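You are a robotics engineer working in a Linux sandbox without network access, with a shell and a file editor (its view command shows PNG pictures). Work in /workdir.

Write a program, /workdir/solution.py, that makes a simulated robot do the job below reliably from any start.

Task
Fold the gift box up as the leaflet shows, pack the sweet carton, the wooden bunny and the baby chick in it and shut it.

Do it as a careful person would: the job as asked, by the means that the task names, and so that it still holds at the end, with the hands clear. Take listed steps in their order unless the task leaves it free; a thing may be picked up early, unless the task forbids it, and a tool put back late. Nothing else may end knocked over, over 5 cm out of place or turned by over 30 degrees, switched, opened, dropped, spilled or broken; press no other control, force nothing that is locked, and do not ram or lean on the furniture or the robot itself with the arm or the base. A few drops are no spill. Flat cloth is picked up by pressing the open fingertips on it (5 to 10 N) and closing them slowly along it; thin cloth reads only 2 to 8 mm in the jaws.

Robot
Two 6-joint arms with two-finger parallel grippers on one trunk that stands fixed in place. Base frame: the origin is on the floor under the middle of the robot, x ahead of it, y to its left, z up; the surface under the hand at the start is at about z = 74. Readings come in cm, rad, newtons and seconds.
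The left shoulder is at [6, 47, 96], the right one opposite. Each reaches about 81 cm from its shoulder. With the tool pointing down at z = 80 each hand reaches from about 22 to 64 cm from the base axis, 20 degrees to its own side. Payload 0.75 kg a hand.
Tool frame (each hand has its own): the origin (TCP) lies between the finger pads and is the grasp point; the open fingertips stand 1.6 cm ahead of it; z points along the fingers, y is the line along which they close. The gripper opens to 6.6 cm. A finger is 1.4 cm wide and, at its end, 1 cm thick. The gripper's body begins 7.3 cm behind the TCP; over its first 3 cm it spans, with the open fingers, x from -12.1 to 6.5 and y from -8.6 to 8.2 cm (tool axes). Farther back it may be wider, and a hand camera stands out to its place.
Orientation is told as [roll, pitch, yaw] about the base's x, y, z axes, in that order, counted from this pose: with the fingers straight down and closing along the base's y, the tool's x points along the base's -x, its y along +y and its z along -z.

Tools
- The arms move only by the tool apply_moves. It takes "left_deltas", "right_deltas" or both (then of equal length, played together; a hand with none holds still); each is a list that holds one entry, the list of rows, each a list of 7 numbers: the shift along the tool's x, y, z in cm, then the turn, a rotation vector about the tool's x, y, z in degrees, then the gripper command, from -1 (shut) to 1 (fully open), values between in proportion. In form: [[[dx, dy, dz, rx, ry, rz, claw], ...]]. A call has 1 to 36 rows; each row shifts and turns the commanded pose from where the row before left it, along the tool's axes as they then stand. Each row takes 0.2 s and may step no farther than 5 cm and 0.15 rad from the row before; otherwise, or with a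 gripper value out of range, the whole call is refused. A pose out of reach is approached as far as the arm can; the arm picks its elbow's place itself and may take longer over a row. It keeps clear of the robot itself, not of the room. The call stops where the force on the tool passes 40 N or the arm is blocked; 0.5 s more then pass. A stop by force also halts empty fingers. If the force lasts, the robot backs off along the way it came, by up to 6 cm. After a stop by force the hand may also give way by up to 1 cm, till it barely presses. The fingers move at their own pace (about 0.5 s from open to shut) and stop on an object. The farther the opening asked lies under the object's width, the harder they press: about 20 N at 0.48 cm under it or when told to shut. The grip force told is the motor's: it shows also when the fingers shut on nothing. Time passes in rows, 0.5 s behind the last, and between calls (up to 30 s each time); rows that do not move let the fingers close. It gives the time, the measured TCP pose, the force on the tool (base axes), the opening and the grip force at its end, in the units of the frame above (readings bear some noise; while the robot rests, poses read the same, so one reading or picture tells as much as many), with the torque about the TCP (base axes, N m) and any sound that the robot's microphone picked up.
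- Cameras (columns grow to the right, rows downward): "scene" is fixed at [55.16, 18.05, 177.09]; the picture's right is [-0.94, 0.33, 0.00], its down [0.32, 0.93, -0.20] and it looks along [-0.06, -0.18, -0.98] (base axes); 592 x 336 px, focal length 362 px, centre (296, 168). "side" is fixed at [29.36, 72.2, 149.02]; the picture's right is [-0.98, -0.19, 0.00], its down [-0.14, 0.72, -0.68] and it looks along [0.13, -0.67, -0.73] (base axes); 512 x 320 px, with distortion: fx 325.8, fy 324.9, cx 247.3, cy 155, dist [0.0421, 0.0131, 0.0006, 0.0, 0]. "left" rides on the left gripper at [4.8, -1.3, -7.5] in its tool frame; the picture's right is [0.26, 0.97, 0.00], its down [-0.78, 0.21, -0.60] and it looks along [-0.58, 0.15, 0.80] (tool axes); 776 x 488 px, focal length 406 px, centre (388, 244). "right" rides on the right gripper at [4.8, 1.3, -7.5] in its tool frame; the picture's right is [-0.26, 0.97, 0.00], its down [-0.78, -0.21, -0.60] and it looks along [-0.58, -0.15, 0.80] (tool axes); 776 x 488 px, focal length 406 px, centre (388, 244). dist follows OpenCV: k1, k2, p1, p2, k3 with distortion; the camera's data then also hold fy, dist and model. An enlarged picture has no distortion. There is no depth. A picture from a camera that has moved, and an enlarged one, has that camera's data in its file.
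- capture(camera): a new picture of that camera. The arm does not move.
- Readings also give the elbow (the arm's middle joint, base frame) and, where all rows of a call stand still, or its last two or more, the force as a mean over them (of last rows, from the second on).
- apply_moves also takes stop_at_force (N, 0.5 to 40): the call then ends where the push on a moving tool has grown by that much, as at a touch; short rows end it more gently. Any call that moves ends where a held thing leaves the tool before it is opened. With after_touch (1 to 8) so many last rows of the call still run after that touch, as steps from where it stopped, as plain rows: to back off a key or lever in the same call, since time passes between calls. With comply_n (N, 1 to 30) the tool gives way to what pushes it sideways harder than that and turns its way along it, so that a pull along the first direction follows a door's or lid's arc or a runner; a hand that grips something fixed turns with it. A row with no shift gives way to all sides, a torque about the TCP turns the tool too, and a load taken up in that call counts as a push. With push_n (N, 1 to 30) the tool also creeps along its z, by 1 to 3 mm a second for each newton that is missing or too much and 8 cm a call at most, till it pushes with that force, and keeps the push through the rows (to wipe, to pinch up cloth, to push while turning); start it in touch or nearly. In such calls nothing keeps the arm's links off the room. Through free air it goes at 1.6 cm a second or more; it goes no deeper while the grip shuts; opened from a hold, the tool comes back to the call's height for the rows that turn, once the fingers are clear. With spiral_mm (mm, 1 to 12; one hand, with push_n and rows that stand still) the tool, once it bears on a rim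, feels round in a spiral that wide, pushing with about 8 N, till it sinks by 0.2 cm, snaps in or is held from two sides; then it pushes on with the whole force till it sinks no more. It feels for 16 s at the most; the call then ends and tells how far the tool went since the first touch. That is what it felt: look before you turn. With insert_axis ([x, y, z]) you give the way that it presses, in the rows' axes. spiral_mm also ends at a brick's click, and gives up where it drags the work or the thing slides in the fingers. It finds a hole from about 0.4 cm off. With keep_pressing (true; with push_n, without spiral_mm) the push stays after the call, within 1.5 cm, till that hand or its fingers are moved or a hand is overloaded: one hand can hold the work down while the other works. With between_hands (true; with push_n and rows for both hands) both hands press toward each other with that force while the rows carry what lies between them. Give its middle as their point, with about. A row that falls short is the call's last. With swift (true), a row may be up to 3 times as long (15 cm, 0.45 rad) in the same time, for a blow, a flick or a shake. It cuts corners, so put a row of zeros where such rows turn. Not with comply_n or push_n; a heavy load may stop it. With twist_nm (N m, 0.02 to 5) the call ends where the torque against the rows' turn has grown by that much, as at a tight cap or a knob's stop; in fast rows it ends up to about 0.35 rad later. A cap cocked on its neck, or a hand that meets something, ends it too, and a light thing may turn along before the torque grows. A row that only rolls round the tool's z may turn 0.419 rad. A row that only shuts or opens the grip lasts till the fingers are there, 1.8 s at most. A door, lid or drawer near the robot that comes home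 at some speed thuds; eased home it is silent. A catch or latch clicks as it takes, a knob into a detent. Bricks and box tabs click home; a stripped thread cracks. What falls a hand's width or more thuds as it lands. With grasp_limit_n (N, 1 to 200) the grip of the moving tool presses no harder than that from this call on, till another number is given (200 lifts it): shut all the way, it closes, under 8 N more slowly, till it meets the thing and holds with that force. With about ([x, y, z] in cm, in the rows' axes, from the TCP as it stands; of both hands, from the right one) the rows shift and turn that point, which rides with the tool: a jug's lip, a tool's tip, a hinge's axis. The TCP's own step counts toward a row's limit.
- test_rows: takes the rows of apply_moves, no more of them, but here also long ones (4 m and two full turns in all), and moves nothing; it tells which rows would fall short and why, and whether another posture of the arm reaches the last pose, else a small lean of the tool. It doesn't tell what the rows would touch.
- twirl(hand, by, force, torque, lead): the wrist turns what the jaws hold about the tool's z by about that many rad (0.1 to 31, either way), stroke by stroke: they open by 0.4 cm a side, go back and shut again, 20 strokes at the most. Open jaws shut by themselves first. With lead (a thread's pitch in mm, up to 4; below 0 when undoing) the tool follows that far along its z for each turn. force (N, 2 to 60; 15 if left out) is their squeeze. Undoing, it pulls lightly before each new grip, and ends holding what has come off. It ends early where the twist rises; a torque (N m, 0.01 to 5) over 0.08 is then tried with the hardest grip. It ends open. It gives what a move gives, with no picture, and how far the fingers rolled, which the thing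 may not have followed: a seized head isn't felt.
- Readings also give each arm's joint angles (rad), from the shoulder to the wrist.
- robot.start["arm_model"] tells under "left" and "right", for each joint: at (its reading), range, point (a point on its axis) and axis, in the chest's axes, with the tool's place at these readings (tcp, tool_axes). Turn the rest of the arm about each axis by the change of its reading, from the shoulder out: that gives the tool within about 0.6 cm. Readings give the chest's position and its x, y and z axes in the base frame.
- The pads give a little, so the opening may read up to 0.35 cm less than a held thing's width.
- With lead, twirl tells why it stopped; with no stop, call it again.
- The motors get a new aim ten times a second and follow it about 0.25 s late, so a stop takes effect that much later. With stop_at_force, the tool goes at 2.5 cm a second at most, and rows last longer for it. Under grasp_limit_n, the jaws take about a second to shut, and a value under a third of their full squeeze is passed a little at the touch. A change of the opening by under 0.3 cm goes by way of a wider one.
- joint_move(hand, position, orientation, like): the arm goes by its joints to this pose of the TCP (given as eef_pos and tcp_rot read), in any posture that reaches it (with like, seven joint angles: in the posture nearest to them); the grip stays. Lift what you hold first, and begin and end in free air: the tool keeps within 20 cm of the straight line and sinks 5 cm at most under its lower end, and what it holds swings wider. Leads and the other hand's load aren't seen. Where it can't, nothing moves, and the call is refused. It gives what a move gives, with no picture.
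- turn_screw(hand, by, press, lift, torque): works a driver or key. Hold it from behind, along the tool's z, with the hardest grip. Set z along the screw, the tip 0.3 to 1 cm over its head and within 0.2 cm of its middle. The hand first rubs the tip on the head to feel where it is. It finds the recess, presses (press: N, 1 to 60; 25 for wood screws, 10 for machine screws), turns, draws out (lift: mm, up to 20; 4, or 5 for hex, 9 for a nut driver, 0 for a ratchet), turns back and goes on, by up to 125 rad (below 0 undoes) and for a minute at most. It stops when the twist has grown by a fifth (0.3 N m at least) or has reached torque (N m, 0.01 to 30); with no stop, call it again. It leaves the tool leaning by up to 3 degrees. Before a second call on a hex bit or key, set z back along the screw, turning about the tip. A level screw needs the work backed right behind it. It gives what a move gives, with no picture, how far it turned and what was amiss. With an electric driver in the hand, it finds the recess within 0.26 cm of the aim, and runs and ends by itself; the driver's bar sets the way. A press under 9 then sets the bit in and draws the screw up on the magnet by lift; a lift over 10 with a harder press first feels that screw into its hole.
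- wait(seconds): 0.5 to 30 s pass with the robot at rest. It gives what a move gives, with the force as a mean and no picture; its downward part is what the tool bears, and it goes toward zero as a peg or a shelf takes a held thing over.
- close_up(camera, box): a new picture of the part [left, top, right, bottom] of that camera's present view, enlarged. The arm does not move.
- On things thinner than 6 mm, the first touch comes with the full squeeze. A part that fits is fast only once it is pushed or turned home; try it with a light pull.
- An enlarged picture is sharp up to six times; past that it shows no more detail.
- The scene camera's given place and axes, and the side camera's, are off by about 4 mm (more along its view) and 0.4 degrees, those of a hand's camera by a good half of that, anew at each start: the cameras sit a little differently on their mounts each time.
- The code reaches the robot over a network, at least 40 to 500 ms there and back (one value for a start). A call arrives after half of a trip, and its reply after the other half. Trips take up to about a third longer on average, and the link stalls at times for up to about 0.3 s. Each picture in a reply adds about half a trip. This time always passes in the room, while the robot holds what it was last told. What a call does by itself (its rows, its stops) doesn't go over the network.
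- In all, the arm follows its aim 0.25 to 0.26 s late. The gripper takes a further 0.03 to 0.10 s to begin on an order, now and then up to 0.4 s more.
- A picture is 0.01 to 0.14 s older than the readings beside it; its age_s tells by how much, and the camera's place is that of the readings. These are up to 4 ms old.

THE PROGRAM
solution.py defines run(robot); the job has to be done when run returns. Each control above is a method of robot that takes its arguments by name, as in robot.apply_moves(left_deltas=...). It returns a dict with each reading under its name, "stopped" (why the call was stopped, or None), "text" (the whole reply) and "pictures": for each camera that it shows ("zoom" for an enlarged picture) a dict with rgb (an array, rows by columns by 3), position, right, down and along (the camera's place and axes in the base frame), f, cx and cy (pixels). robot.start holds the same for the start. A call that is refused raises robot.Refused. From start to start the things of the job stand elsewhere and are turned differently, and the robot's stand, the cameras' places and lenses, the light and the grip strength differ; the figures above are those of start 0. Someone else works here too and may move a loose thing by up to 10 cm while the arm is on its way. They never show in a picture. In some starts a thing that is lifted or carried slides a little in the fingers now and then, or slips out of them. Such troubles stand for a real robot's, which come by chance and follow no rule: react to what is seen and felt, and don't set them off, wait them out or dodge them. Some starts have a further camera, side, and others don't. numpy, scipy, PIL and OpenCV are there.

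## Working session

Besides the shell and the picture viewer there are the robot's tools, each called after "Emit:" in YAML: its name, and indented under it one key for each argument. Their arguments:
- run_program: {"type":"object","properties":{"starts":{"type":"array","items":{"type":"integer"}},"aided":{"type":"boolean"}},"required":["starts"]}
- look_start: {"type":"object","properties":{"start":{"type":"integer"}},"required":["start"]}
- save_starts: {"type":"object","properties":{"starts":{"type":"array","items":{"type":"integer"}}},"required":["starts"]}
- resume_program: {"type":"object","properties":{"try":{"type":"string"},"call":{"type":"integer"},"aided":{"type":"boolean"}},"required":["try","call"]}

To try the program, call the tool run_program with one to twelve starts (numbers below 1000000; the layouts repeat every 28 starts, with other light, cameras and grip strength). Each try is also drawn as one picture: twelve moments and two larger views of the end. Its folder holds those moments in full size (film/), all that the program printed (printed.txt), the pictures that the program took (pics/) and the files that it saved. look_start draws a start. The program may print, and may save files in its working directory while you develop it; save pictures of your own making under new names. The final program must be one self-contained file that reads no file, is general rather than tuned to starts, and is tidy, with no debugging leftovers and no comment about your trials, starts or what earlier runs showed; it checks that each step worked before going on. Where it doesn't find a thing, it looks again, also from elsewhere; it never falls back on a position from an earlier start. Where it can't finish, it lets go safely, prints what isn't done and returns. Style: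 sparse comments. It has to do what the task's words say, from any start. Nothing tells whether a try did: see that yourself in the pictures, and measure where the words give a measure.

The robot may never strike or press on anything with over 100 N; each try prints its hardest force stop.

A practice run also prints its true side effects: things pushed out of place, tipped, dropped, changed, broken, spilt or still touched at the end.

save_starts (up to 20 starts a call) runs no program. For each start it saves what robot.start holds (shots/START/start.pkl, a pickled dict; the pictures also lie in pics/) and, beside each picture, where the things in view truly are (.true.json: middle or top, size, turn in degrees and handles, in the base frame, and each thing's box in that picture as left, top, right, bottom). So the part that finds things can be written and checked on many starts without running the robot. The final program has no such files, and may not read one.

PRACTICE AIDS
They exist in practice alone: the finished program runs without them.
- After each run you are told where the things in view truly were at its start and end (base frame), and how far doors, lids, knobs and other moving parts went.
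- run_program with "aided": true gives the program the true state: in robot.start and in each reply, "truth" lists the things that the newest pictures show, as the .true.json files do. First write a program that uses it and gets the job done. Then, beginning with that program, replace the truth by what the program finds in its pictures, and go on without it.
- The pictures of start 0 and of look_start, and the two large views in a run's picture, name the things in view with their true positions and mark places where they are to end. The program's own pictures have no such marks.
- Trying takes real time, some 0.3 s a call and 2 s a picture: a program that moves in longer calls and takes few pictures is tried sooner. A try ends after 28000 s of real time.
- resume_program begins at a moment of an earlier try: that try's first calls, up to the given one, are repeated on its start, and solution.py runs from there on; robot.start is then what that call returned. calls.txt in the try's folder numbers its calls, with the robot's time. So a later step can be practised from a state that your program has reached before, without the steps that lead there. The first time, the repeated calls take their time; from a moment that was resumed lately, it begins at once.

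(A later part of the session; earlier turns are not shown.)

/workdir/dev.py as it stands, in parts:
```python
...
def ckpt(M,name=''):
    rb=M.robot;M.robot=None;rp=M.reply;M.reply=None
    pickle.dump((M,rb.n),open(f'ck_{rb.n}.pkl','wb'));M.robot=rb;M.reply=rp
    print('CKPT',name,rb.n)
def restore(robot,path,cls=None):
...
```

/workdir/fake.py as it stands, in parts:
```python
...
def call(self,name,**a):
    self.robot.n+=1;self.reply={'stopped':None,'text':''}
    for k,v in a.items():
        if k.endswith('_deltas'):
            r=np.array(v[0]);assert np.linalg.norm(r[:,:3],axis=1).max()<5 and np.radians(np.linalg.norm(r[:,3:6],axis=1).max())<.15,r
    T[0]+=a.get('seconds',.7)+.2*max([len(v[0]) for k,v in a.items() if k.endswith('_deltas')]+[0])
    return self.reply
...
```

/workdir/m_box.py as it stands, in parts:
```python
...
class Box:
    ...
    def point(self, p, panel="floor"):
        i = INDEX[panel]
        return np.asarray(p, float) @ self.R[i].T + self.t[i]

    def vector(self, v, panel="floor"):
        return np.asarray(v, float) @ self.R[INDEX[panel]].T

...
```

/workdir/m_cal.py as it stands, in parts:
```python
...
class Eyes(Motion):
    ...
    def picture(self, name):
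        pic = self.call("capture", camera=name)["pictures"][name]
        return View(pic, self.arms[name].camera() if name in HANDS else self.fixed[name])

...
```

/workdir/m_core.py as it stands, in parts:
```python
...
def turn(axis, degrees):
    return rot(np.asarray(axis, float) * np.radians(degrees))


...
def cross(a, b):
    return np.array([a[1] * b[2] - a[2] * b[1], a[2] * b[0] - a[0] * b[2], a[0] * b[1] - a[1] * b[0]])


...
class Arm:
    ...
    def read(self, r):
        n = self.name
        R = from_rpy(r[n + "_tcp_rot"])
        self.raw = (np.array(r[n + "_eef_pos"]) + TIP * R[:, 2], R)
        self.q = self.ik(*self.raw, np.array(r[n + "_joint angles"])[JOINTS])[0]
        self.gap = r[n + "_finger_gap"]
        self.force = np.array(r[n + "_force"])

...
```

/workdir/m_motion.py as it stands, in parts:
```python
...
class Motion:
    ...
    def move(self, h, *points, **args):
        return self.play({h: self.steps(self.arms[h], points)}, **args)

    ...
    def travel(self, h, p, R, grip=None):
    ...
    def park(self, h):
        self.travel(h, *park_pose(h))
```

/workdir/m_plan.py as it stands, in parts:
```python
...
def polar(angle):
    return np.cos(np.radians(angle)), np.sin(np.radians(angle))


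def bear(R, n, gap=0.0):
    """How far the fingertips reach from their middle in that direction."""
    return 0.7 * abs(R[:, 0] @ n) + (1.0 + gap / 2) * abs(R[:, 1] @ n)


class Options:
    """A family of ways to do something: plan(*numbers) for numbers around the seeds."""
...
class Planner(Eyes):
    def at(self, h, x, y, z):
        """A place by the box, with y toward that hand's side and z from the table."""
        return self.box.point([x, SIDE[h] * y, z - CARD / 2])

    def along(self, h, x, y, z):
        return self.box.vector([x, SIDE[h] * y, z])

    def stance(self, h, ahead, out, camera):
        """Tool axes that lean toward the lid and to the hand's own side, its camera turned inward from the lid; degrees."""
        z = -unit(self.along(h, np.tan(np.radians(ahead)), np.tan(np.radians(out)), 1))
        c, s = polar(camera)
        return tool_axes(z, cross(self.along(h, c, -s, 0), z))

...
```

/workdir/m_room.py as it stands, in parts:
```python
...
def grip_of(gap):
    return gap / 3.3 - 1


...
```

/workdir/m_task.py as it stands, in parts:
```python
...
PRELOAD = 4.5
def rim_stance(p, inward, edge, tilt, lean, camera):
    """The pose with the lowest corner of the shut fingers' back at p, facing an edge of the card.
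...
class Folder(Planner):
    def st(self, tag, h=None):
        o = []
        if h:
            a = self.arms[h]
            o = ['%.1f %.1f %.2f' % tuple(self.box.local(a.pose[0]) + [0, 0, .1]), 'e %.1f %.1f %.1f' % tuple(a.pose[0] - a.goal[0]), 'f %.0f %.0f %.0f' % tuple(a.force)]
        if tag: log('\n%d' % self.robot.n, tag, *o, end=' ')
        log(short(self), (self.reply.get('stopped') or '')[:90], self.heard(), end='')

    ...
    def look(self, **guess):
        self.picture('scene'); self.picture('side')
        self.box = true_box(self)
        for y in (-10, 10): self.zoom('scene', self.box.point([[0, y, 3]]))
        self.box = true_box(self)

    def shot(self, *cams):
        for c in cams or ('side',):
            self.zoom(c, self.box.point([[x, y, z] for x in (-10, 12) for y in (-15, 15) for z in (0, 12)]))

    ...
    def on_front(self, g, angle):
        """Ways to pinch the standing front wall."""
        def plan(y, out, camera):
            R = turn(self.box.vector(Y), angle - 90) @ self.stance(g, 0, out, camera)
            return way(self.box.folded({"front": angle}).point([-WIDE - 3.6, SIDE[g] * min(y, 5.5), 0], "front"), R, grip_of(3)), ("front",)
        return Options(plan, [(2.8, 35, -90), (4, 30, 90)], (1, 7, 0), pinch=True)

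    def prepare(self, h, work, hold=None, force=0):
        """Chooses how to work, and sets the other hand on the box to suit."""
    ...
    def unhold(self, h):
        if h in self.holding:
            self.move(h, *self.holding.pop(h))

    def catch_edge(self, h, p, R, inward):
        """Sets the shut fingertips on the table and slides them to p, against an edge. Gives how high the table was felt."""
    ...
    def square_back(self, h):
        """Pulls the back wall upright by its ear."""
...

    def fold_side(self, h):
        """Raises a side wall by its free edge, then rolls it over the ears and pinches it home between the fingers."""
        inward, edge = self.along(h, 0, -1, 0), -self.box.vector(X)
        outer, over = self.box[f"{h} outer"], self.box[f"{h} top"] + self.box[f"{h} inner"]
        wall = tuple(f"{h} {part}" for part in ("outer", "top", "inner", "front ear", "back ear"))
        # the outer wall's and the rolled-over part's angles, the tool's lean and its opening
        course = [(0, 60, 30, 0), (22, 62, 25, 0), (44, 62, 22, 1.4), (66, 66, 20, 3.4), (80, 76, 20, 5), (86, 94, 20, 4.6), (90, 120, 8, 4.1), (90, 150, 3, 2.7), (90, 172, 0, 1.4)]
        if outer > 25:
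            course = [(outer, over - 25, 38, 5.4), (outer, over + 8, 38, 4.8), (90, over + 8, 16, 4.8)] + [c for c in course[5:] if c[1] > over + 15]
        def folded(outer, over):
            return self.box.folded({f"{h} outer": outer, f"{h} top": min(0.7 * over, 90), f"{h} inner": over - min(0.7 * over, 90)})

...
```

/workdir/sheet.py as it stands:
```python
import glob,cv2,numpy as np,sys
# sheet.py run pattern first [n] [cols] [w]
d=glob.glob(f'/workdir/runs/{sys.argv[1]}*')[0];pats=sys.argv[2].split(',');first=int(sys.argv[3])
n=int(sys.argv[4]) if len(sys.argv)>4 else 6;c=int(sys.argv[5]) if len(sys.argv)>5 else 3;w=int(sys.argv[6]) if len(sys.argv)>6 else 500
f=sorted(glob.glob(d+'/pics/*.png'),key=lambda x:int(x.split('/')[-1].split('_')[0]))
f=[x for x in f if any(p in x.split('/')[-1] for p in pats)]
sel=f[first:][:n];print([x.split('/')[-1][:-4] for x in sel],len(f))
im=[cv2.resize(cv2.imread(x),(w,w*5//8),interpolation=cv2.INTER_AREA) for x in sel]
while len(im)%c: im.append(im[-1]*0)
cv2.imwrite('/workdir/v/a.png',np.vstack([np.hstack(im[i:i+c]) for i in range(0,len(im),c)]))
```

Emit:
resume_program:
  try: "038_start5"
  call: 182
  aided: true

```text
start 5: the program ran to its end; ended at 509 s after 51 calls; force stops 0; side effects: none; picture: runs/047_start5/film.png
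truly, at the start (base frame, cm): gift box middle [34.9, 8.1, 74.1], turned -87.0 degrees; sweet carton middle [54.2, -16.2, 75.5], turned -12.0 degrees; gift box inside top [35.3, 8.1, 74.2], turned -87.0 degrees; wooden bunny middle [52.9, -24.3, 75.3], turned -102.0 degrees; baby chick middle [50.8, -32.0, 76.1], turned -12.0 degrees; gift box right inner wall middle [35.8, -10.4, 74.1], turned to 0.0 degrees (shut 90.0, open 0.0); gift box right wall top middle [35.6, -7.2, 74.1], turned to 0.0 degrees (shut 90.0, open 0.0); gift box right outer wall middle [35.5, -4.0, 74.1], turned to -0.0 degrees (shut 90.0, open 0.0); gift tray middle [52.5, -24.0, 74.5], turned -12.0 degrees; gift box right back ear middle [43.6, -2.7, 74.1], turned to 0.0 degrees (shut 90.0, open 0.0); gift box right front ear middle [27.2, -3.5, 74.1], turned to -0.0 degrees (shut 90.0, open 0.0); gift box front wall middle [26.6, 7.7, 74.1], turned to 0.0 degrees (shut 90.0, open 0.0); gift box right lid wing middle [52.1, -1.6, 74.1], turned to 0.0 degrees (shut 90.0, open 0.0); gift box left front ear middle [26.2, 18.9, 74.1], turned to -0.0 degrees (shut 90.0, open 0.0); gift box left outer wall middle [34.3, 20.2, 74.1], turned to -0.0 degrees (shut 90.0, open 0.0); gift box back wall middle [43.2, 8.5, 74.1], turned to -0.0 degrees (shut 90.0, open 0.0)
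truly, at the end (base frame, cm): gift box middle [42.2, 9.3, 74.1], turned -96.0 degrees; sweet carton middle [54.2, -16.2, 75.5], turned -12.0 degrees; gift box inside top [42.6, 9.3, 74.2], turned -96.0 degrees; wooden bunny middle [52.9, -24.3, 75.3], turned -102.0 degrees; baby chick middle [50.8, -32.0, 76.1], turned -12.0 degrees; blue t-shirt middle [36.0, -68.8, 76.3]; gift box left inner wall middle [44.1, 27.8, 74.1], turned to -0.0 degrees (shut 90.0, open 0.0); gift box left lid wing middle [49.2, 19.2, 85.4], turned to 0.1 degrees (shut 90.0, open 0.0); gift box left wall top middle [43.7, 24.6, 74.1], turned to 0.0 degrees (shut 90.0, open 0.0); gift box left front ear middle [39.7, 18.7, 77.2], turned to 85.8 degrees (shut 90.0, open 0.0); gift box left outer wall middle [43.4, 21.4, 74.1], turned to 0.1 degrees (shut 90.0, open 0.0); checked napkin middle [56.5, -65.1, 75.5]; gift box left back ear middle [46.4, 18.1, 77.1], turned to 81.6 degrees (shut 90.0, open 0.0); gift tray middle [52.5, -24.0, 74.5], turned -12.0 degrees; gift box tuck flap middle [48.2, 8.7, 93.2], turned to 0.9 degrees (shut 90.0, open 0.0)
truly, parts that move: gift box right inner wall turns from 90 (shut) to 0 (open) degrees: 0 at the start, 0 to 150.7 on the way, 77.7 at the end; gift box right wall top turns from 90 (shut) to 0 (open) degrees: 0 at the start, -0.7 to 12.2 on the way, 0.3 at the end; gift box right outer wall turns from 90 (shut) to 0 (open) degrees: -0 at the start, -0.1 to 2.3 on the way, 2.3 at the end; gift box right back ear turns from 90 (shut) to 0 (open) degrees: 0 at the start, 0 to 93.7 on the way, 87.5 at the end; gift box right front ear turns from 90 (shut) to 0 (open) degrees: -0 at the start, -0 to 92.8 on the way, 90.9 at the end; gift box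 front wall turns from 90 (shut) to 0 (open) degrees: 0 at the start, 0 to 92 on the way, 83.1 at the end; gift box right lid wing turns from 90 (shut) to 0 (open) degrees: 0 at the start, 0 to 0.1 on the way, 0.1 at the end; gift box left front ear turns from 90 (shut) to 0 (open) degrees: -0 at the start, -0 to 85.9 on the way, 85.8 at the end
CKPT  233
CKPT end 233
```

```bash
cd /workdir && ./lg 175
```

```text
/workdir/runs/047_start5

186 start LFE86 LBE82 box(41.7 8.9 74.1 -6 t0)     chose right [ 38.5 180.    2.8  36.1 -90. ] room 0.9 score -0.1

188 hold -5.3 2.6 3.72 e -0.1 -0.2 0.0 f -2 1 10 Fr91 Ba72 Li5 RFE93 RBE94 box(41.4 8.7 74.1 -7 t0)  
190 pinched 3.0 -9.0 4.09 e 0.2 -0.2 -0.0 f -6 -8 3 RBE91  
192 square 2.0 -9.0 3.26 e 0.2 -0.2 0.1 f 1 1 8 Ba90  
193 off -1.3 -9.3 6.23 e 0.0 -0.4 -0.8 f 2 6 -3 Ba85  
197 look      chose right [ 0.8  0.1 35.5] room 0.8 score -0.4

203 down 1.3 -23.7 0.17 e 0.0 0.1 0.1 f -4 -2 6   
204 met 1.3 -22.7 0.19 e 0.0 -0.2 0.0 f -3 -9 4   
205 caught 1.3 -22.7 0.19 e 0.0 -0.2 0.0 f -4 -9 6   
207 33 1.8 -21.6 2.48 e 0.4 -0.5 -0.2 f 0 -7 2 RT12 RI15 box(41.7 9.1 74.1 -6 t0)  
208 rolled 1.0 -8.6 3.01 e 0.2 0.0 0.1 f -1 -3 2 RT8 RI150 box(42.2 9.5 74.1 -5 t0)    
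210 pinch 0.8 -8.6 2.79 e -0.0 0.0 -0.1 f -2 -3 2 Ba84 RFE90 RO2 RT0 RI78  0.16  
212 push 0.8 -8.6 2.75 e -0.0 -0.0 -0.0 f 0 -2 17 RBE89    0.16
214 push 0.7 -8.7 2.58 e -0.1 -0.1 -0.2 f 5 2 20 Ba86    0.12
216 push 0.6 -8.8 2.23 e -0.2 -0.1 -0.6 f 7 6 24 RFE88 RBE88    0.27
220 off 0.6 -9.1 6.68 e -0.2 -0.3 -1.3 f 0 0 -2 RFE91  
224 look   
233 end Fr83  
13:10:17
```

```bash
cd /workdir && python - <<'E'
s=open('m_task.py').read()
i=s.index("    def fold_side(self, h):")
s=s[:i]+'''    def rolled(self, h, outer, over):
        top = min(0.7 * over, 90)
        return self.box.folded({f"{h} outer": outer, f"{h} top": top, f"{h} inner": over - top})

    def lift_side(self, h):
        """Bends a side flap's free end up by its edge."""
        inward, edge = self.along(h, 0, -1, 0), -self.box.vector(X)

        def pose(a, x, tilt):
            c, s = polar(a)
            return rim_stance(self.at(h, x, 15.4 + 5.98 * c, 5.98 * s), inward, edge, np.interp(a, (2, 20), (7, tilt)), np.interp(a, (0, 9, 33), (-1, 12, 25)), -1)

        def plan(*option):
            return [(way(*pose(a, *option), -1), self.rolled(h, 0, a), (f"{h} inner",)) for a in (0, 20, 33, 62)]
        option = self.prepare(h, Options(plan, [(0, 0)], (0.4, 5)), self.on_front(OTHER[h], 91), 8)
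        error = self.catch_edge(h, *pose(0, *option), inward)
        arc = [way(pose(a, *option)[0] + error, pose(a, *option)[1], push=-PRELOAD * self.along(h, 0, *polar(a)), speed=8) for a in (2, 5, 9, 19, 33, 48, 62)]
        self.move(h, *arc); self.picture('scene'); self.st('62', h)
        self.call("wait", seconds=4)
        self.move(h, way(*pose(45, *option), speed=8), way(pose(30, *option)[0] - 3 * inward)); self.st('off', h)

    def roll_side(self, h):
        """Raises a side wall from below, then rolls it over the ears and pinches it home between the fingers."""
        inward = self.along(h, 0, -1, 0)
        outer, over = self.box[f"{h} outer"], self.box[f"{h} top"] + self.box[f"{h} inner"]
        wall = tuple(f"{h} {part}" for part in ("outer", "top", "inner", "front ear", "back ear"))
        # the outer wall's and the rolled-over part's angles, the tool's lean and its opening
        course = [(80, 76, 20, 5), (86, 94, 20, 4.6), (90, 120, 8, 4.1), (90, 150, 3, 2.7), (90, 172, 0, 1.4)]
        if outer > 25:
            course = [(outer, over - 25, 38, 5.4), (outer, over + 8, 38, 4.8), (88, over + 8, 16, 4.8)] + [c for c in course if c[1] > over + 15]
        else:
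            course = [(6, max(over + 10, 40), 28, 0), (24, max(over + 10, 52), 26, 0), (44, 62, 22, 1.4), (66, 66, 20, 3.4)] + course

        def pose(outer, over, lean, gap, x, tilt, late):
            box = self.rolled(h, outer, over)
            R = turn(cross(inward, Z), lean) @ self.stance(h, -np.interp(outer, (0, 90), (tilt, late)), 0, 0)
            n, out = -box.vector(Z, f"{h} inner"), -R[:, 1] * np.sign(R[:, 1] @ inward)
            under = 2.4 * np.tan(np.radians(np.clip(90 - lean - outer - over, 0, 35)))
            p = box.point([x, SIDE[h] * (INNER_AT + 3.4), 0], f"{h} inner") + n * (0.1 + under + bear(R, n, -1)) + (0.5 + gap / 2) * out
            return p + Z * max(0, TABLE + 0.3 + bear(R, Z, gap) - p[2]), R, grip_of(gap)

        def first(*option):
            if outer > 25:
                return pose(*course[0], *option)
            p, R, grip = pose(outer, over, 22, 0, *option)
            return p - 1.5 * inward, R, grip

        def plan(*option):
            return [(way(*first(*option)), self.box, wall)] + [(way(*pose(*c, *option)), self.rolled(h, *c[:2]), wall) for c in course]
        option = self.prepare(h, Options(plan, [(0, 0, 32)], (0.4, 5, 4)), self.on_front(OTHER[h], 91), 8)
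        self.travel(h, *first(*option))
        if outer <= 25:
            self.move(h, way(*pose(outer, over, 22, 0, *option), speed=4), *[way(*pose(*c, *option), speed=5) for c in course[:2]]); self.picture('scene'); self.st('24', h)
            course = course[2:]
        self.move(h, *[way(*pose(*c, *option), speed=5) for c in course]); self.st('rolled', h); self.picture(h); self.st('')
        self.move(h, way(grip=-1), way(), way(), way(), grasp_limit_n=18); self.st('pinch', h); log(self.arms[h].gap, end=''); self.picture(h); self.st('')
        p = self.arms[h].pose[0]
        for f in (12, 20, 27):
            self.move(h, *[way(p, push=-f * Z)] * 4); self.st('push', h); self.picture(h); self.st(''); log(self.arms[h].gap, end='')
        self.move(h, way(self.arms[h].pose[0]), grasp_limit_n=200)
        self.move(h, way(grip=grip_of(2.5)), way(), way(self.at(h, option[0], 8.8, 8), speed=8)); self.picture(h); self.st('off', h)
'''
open('m_task.py','w').write(s)
E
cat > solution.py <<'E'
import sys; sys.path.insert(0,'/workdir')
from m_task import *
@wrap
def run(robot,H):
    M=H['M']=restore(robot,'038_start5/ck_182.pkl',Folder)
    M.look();M.st('start')
    M.square_back('right');M.look(back=85);M.st('look')
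    for h in HANDS[::-1]:
        for i in range(3):
            M.lift_side(h);M.look(**{h+'_inner':28});M.st('look')
            if M.box[h+' top']+M.box[h+' inner']>18: break
        M.roll_side(h);M.look();M.st('look')
        M.unhold(OTHER[h]);M.park('left');M.park('right');M.look();M.shot('side','scene');M.st('end');ckpt(M)
        if M.box[h+' top']+M.box[h+' inner']<160: break
E
python fake.py | tail -32 | cut -c1-200 
```

```text
       H  L1| H:1.0lid
183 l 19 clr 5.0 q4 0.71..1.37 dq 0.12 [0.6 0.4 2.  0.9 0.7 1.3] [-5.2  5.   6.9]
184 l 10 clr 4.8 q4 0.64..0.69 dq 0.03 [0.6 0.5 1.9 1.  0.6 1.3] [-5.3  2.7  3.6]
185 r 29 clr 2.9 q4 1.15..1.62 dq 0.10 [ 1.   0.9  1.  -0.4  1.2 -1.8] [ 0.9 -8.8  8.6]
186 r 9 clr 2.6 q4 1.08..1.13 dq 0.02 [ 1.   1.   0.9 -0.4  1.1 -1.8] [ 2.8 -8.9  4. ]
187 r 19 clr 2.6 q4 0.97..1.03 dq 0.11 [ 1.1  1.   1.1 -0.8  1.  -1.4] [ 1.7 -8.9  3.1]
188 r 8 clr 2.6 q4 0.97..1.03 dq 0.03 [ 1.2  0.8  1.2 -0.8  1.  -1.4] [-1.5 -8.9  6.8]
   chose right [0. 0.] room 2.2 score 0.0
189 r 1 clr 2.6 q4 1.03..1.03 dq 0.00 [ 1.2  0.8  1.2 -0.8  1.  -1.4] [-1.5 -8.9  6.8]
190 r 35 clr 2.8 q4 0.80..1.13 dq 0.09 [ 0.8  0.7  1.6 -0.1  0.8  1.3] [  0.5 -23.8   1. ]
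191 r 3 clr 2.4 q4 0.78..0.79 dq 0.01 [ 0.8  0.7  1.6 -0.1  0.8  1.3] [  0.5 -23.8  -0. ]
192 r 7 clr 2.4 q4 0.79..0.81 dq 0.01 [ 0.8  0.7  1.6 -0.1  0.8  1.3] [  0.5 -22.5  -0. ]
193 r 1 clr 2.4 q4 0.81..0.81 dq 0.00 [ 0.8  0.7  1.6 -0.1  0.8  1.3] [  0.5 -22.5  -0. ]
194 r 10 clr 2.4 q4 0.54..0.74 dq 0.14 [0.7 0.6 1.7 0.6 0.6 0.6] [  0.5 -19.2   4.7]
196 r 5 clr 4.0 q4 0.52..0.58 dq 0.06 [0.6 0.5 1.9 0.7 0.5 0.4] [  0.5 -24.6   2.4]
   chose right [ 0.  -0.5 34. ] room 1.0 score -0.1
        |||||||||1.0front
197 r 4 clr 2.4 q4 0.53..0.53 dq 0.04 [0.7 0.6 1.8 0.6 0.5 0.4] [  0.  -21.5   0.6]
198 r 9 clr 2.4 q4 0.42..0.55 dq 0.11 [0.8 0.5 1.7 0.4 0.4 0.7] [  0.  -16.7   5.8]
199 r 18 clr 2.4 q4 0.42..0.98 dq 0.15 [ 1.1  0.9  1.1 -0.6  1.   1.6] [ 0.  -8.7  2.7]
200 r 4 clr 2.4 q4 0.98..0.98 dq 0.00 [ 1.1  0.9  1.1 -0.6  1.   1.6] [ 0.  -8.7  2.7]
0.02201 r 4 clr 2.4 q4 0.98..0.98 dq 0.00 [ 1.1  0.9  1.1 -0.6  1.   1.6] [ 0.  -8.7  2.7]
0.02202 r 4 clr 2.4 q4 0.98..0.98 dq 0.00 [ 1.1  0.9  1.1 -0.6  1.   1.6] [ 0.  -8.7  2.7]
0.02203 r 4 clr 2.4 q4 0.98..0.98 dq 0.00 [ 1.1  0.9  1.1 -0.6  1.   1.6] [ 0.  -8.7  2.7]
0.02204 r 1 clr 2.4 q4 0.98..0.98 dq 0.00 [ 1.1  0.9  1.1 -0.6  1.   1.6] [ 0.  -8.7  2.7]
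205 r 6 clr 2.4 q4 0.98..1.06 dq 0.03 [ 1.1  0.8  1.1 -0.6  1.1  1.6] [ 0.  -8.8  7.9]
206 l 8 clr 2.5 q4 0.64..0.71 dq 0.03 [0.6 0.4 2.  0.9 0.7 1.3] [-5.2  5.   6.9]
207 l 19 clr 5.0 q4 0.75..1.42 dq 0.12 [-0.  -0.4  2.1 -0.1  1.4 -0.3] [-15.8  37.3  25.9]
208 r 21 clr 5.0 q4 1.11..1.62 dq 0.17 [-0.1 -0.4  2.1  0.   1.4 -0.4] [ -5.7 -58.2  25.9]
CKPT  208
CKPT end 208
time [73.1]
```

```bash
cd /workdir && sed -i 's/return p - 1.5 \* inward, R, grip/return p - 2.8 * inward, R, grip/' m_task.py
```

```text
(no output)
```

Emit:
resume_program:
  try: "038_start5"
  call: 182
  aided: true

```text
start 5: the program ran to its end; ended at 578 s after 105 calls; force stops 0; side effects: none; picture: runs/048_start5/film.png
truly, at the start (base frame, cm): gift box middle [34.9, 8.1, 74.1], turned -87.0 degrees; sweet carton middle [54.2, -16.2, 75.5], turned -12.0 degrees; gift box inside top [35.3, 8.1, 74.2], turned -87.0 degrees; wooden bunny middle [52.9, -24.3, 75.3], turned -102.0 degrees; baby chick middle [50.8, -32.0, 76.1], turned -12.0 degrees; gift box right inner wall middle [35.8, -10.4, 74.1], turned to 0.0 degrees (shut 90.0, open 0.0); gift box right wall top middle [35.6, -7.2, 74.1], turned to 0.0 degrees (shut 90.0, open 0.0); gift box right outer wall middle [35.5, -4.0, 74.1], turned to -0.0 degrees (shut 90.0, open 0.0); gift tray middle [52.5, -24.0, 74.5], turned -12.0 degrees; gift box right back ear middle [43.6, -2.7, 74.1], turned to 0.0 degrees (shut 90.0, open 0.0); gift box right front ear middle [27.2, -3.5, 74.1], turned to -0.0 degrees (shut 90.0, open 0.0); gift box front wall middle [26.6, 7.7, 74.1], turned to 0.0 degrees (shut 90.0, open 0.0); gift box right lid wing middle [52.1, -1.6, 74.1], turned to 0.0 degrees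 (shut 90.0, open 0.0); gift box left front ear middle [26.2, 18.9, 74.1], turned to -0.0 degrees (shut 90.0, open 0.0); gift box left outer wall middle [34.3, 20.2, 74.1], turned to -0.0 degrees (shut 90.0, open 0.0); gift box back wall middle [43.2, 8.5, 74.1], turned to -0.0 degrees (shut 90.0, open 0.0)
truly, at the end (base frame, cm): gift box middle [42.9, 8.5, 74.1], turned -95.0 degrees; sweet carton middle [54.2, -16.2, 75.5], turned -12.0 degrees; gift box inside top [43.3, 8.5, 74.2], turned -95.0 degrees; wooden bunny middle [52.9, -24.3, 75.3], turned -102.0 degrees; baby chick middle [50.8, -32.0, 76.1], turned -12.0 degrees; blue t-shirt middle [36.0, -68.8, 76.3]; gift box left wall top middle [44.0, 21.6, 78.8], turned to 30.0 degrees (shut 90.0, open 0.0); gift box left inner wall middle [43.8, 19.1, 80.5], turned to 72.3 degrees (shut 90.0, open 0.0); gift box left lid wing middle [49.9, 18.5, 85.4], turned to 0.1 degrees (shut 90.0, open 0.0); gift box left front ear middle [40.3, 17.8, 77.2], turned to 85.9 degrees (shut 90.0, open 0.0); gift box left outer wall middle [43.8, 19.6, 76.3], turned to 48.0 degrees (shut 90.0, open 0.0); checked napkin middle [56.5, -65.1, 75.5]; gift tray middle [52.5, -24.0, 74.5], turned -12.0 degrees
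truly, parts that move: gift box right inner wall turns from 90 (shut) to 0 (open) degrees: 0 at the start, 0 to 109.7 on the way, 62.6 at the end; gift box right wall top turns from 90 (shut) to 0 (open) degrees: 0 at the start, -0.7 to 75.6 on the way, 41.7 at the end; gift box right outer wall turns from 90 (shut) to 0 (open) degrees: -0 at the start, -0 to 90.1 on the way, 50.8 at the end; gift box right back ear turns from 90 (shut) to 0 (open) degrees: 0 at the start, 0 to 93.7 on the way, 87.9 at the end; gift box right front ear turns from 90 (shut) to 0 (open) degrees: -0 at the start, -0 to 92.8 on the way, 89.5 at the end; gift box front wall turns from 90 (shut) to 0 (open) degrees: 0 at the start, 0 to 91.9 on the way, 83 at the end; gift box right lid wing turns from 90 (shut) to 0 (open) degrees: 0 at the start, 0 to 0.1 on the way, 0.1 at the end; gift box left front ear turns from 90 (shut) to 0 (open) degrees: -0 at the start, -0 to 90 on the way, 85.9 at the end
CKPT  241
CKPT  287
CKPT end 287
```

```bash
cd /workdir && ./lg 175
```

```text
/workdir/runs/048_start5

186 start LFE86 LBE82 box(41.7 8.9 74.1 -6 t0)     chose right [ 38.5 180.    2.8  36.1 -90. ] room 0.9 score -0.1

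188 hold -5.3 2.6 3.75 e -0.0 -0.2 0.1 f -2 1 10 Fr91 Ba72 Li5 RFE93 RBE94 box(41.4 8.8 74.1 -7 t0)  
190 pinched 3.0 -9.1 3.96 e 0.1 -0.3 -0.1 f -5 -8 1 RBE91  
192 square 2.0 -9.1 3.12 e 0.2 -0.3 -0.0 f 0 -1 8 Ba90  
193 off -1.3 -9.4 6.11 e -0.0 -0.5 -1.0 f 3 5 -2 Ba85  
197 look      chose right [0. 0.] room 2.3 score 0.0

202 down 0.5 -23.9 0.17 e 0.0 -0.1 0.1 f -2 -3 8   
203 met 0.5 -22.7 0.18 e 0.0 -0.2 0.0 f -2 -8 5   
204 caught 0.5 -22.7 0.18 e 0.0 -0.2 0.0 f -3 -9 6   
206 62 0.1 -19.6 4.02 e -0.4 -0.4 -0.9 f -2 -3 -0 RO7 RT17 RI28  
208 off 0.4 -24.5 2.12 e -0.1 0.1 -0.4 f 3 3 -2 RO0 RT6 RI13  
212 look      chose right [ 0.8  0.9 34.9] room 0.8 score -0.4

215 24 1.0 -17.1 5.16 e 0.1 -0.5 -0.7 f -1 -1 -2 RO20 RT18 RI29 box(41.9 9.3 74.1 -5 t0)  
216 rolled 0.7 -8.5 2.74 e -0.1 0.1 -0.1 f -2 -5 2 RFE90 RO89 RT75 RI97    
218 pinch 0.7 -8.7 2.75 e -0.1 -0.0 -0.1 f -3 -7 4 RT71 RI109  0.6  
220 push 0.7 -8.7 2.73 e -0.0 0.0 -0.0 f 3 3 14     0.6
222 push 0.6 -8.7 2.70 e -0.1 0.0 -0.1 f 6 3 22     0.61
224 push 0.5 -8.7 2.53 e -0.2 -0.0 -0.2 f 7 7 25 RT74 RI106    0.59
228 off 0.3 -9.1 6.67 e -0.5 -0.2 -1.3 f -0 0 -2   
232 look   
241 end      chose left [ -0.1   0.    2.2  34.6 -90. ] room 1.5 score -0.0

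243 hold -4.9 -2.5 3.46 e 0.4 -0.3 -0.2 f -1 -1 10 Ba83 RBE88 RO80 RT39 RI78 box(42.4 9.1 74.1 -7 t0)  
248 down 0.4 23.8 0.22 e 0.0 0.0 0.1 f -2 0 14   
249 met 0.4 22.2 0.24 e -0.0 -0.3 0.0 f -3 5 7   
250 caught 0.4 22.2 0.24 e 0.0 0.0 0.0 f -4 7 6   
252 62 0.4 19.4 4.83 e -0.0 0.5 -0.1 f -0 2 1 LT18 LI38  
254 off 0.2 24.5 2.30 e -0.2 -0.1 -0.2 f -0 -1 1 LT6 LI19  
258 look      chose left [-2.1 -1.5 20.5] room 0.3 score -2.8

261 24 -2.1 16.9 5.79 e 0.1 0.2 -0.1 f 4 -0 -3 LO24 LT14 LI32 RT40 RI76  
262 rolled -1.6 8.3 3.49 e 0.5 -0.4 0.7 f -2 3 5 LFE90 LBE90 LO90 LT30 LI134    
264 pinch -1.6 8.7 3.26 e 0.5 -0.0 0.4 f -1 1 4 LT52 LI127  0.57  
266 push -1.6 8.7 3.24 e -0.0 0.0 -0.0 f 1 -1 6     0.57
268 push -1.6 8.7 3.23 e -0.1 0.0 -0.0 f 1 -0 14 LT54 LI125    0.58
270 push -1.6 8.7 3.21 e -0.1 0.0 -0.1 f 2 -3 18     0.58
274 off -1.9 8.9 8.08 e 0.2 0.1 0.1 f -0 -0 -2 LFE88 LBE83 LO52 LT30 LI74  
278 look   
287 end Fr83 LFE86 LO48 LI72 RO51 RI63 box(42.9 8.5 74.1 -5 t0)  
13:18:41
```

```bash
cd /workdir && python sheet.py 048 right.png 1 6 3 600; ls v | head -30
```

```text
['258_right', '260_right', '262_right', '264_right', '267_right'] 6
a.png
b.png
sc0.png
sc12.png
sc24.png
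```

View /workdir/v/a.png

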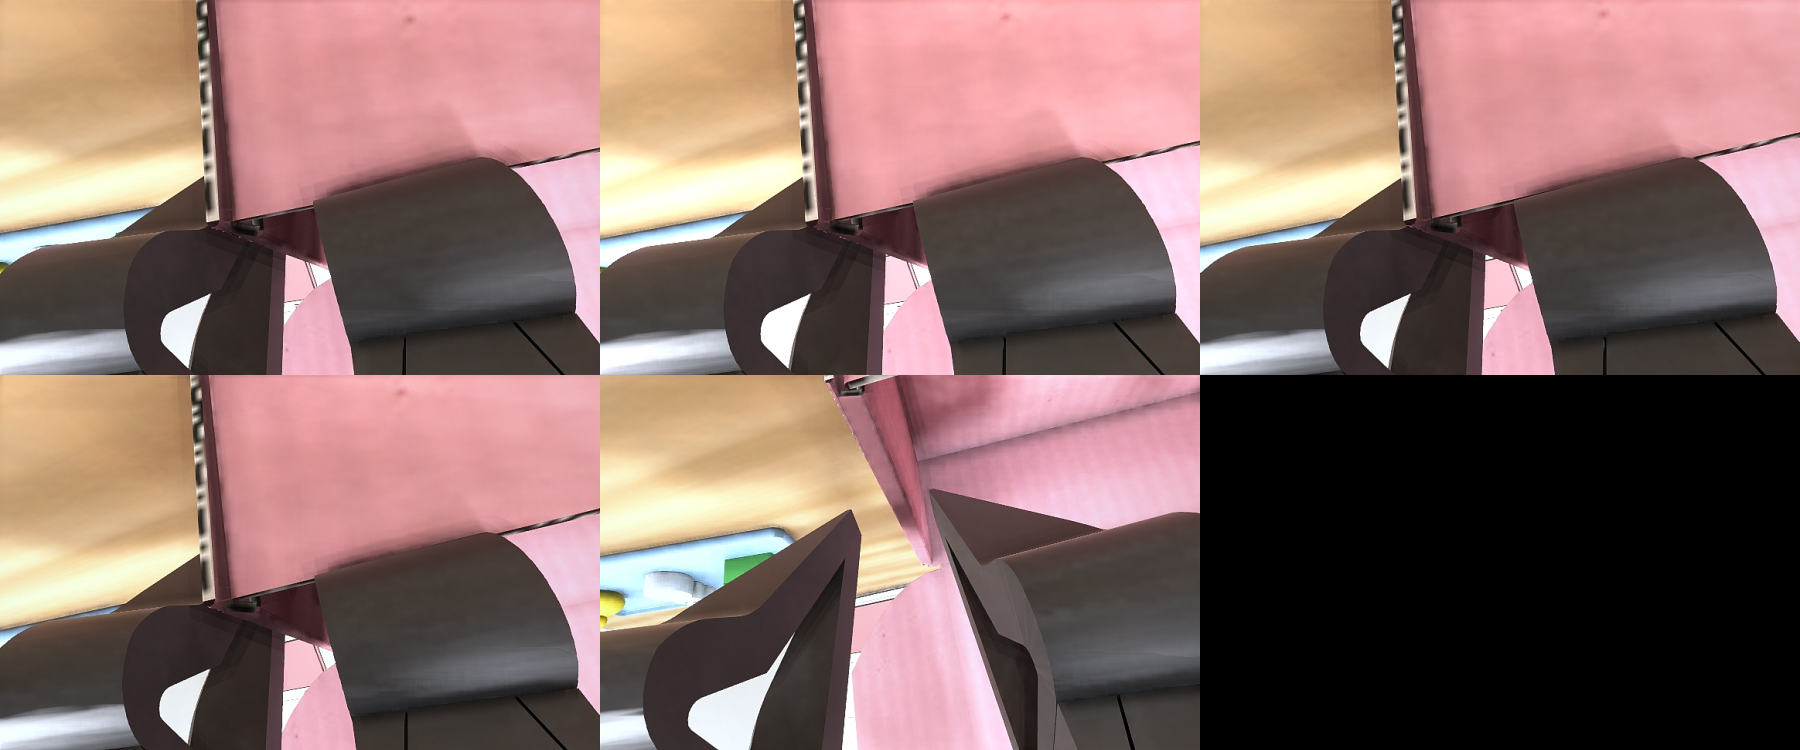

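```bash
cd /workdir && ls && wc -l m_*.py dev.py solution.py && cat solution.py
```

```text
__pycache__
cal1.pkl
cal1.py
cal2.py
cal3.py
cal4.py
col.py
dev.py
fake.py
geo.py
lay.py
lg
lib0.py
m_box.py
m_cal.py
m_core.py
m_motion.py
m_plan.py
m_room.py
m_task.py
m_vision.py
old_task1.py
pics
runs
s1.py
s2.py
sheet.py
shots
sol_a.py
sol_b.py
solution.py
srch.py
start0
t1.py
trk.py
tune.py
v
why.py
  137 m_box.py
  110 m_cal.py
  163 m_core.py
  158 m_motion.py
   99 m_plan.py
   75 m_room.py
  292 m_task.py
  141 m_vision.py
   82 dev.py
   14 solution.py
 1271 total
import sys; sys.path.insert(0,'/workdir')
from m_task import *
@wrap
def run(robot,H):
    M=H['M']=restore(robot,'038_start5/ck_182.pkl',Folder)
    M.look();M.st('start')
    M.square_back('right');M.look(back=85);M.st('look')
    for h in HANDS[::-1]:
        for i in range(3):
            M.lift_side(h);M.look(**{h+'_inner':28});M.st('look')
            if M.box[h+' top']+M.box[h+' inner']>18: break
        M.roll_side(h);M.look();M.st('look')
        M.unhold(OTHER[h]);M.park('left');M.park('right');M.look();M.shot('side','scene');M.st('end');ckpt(M)
        if M.box[h+' top']+M.box[h+' inner']<160: break
```

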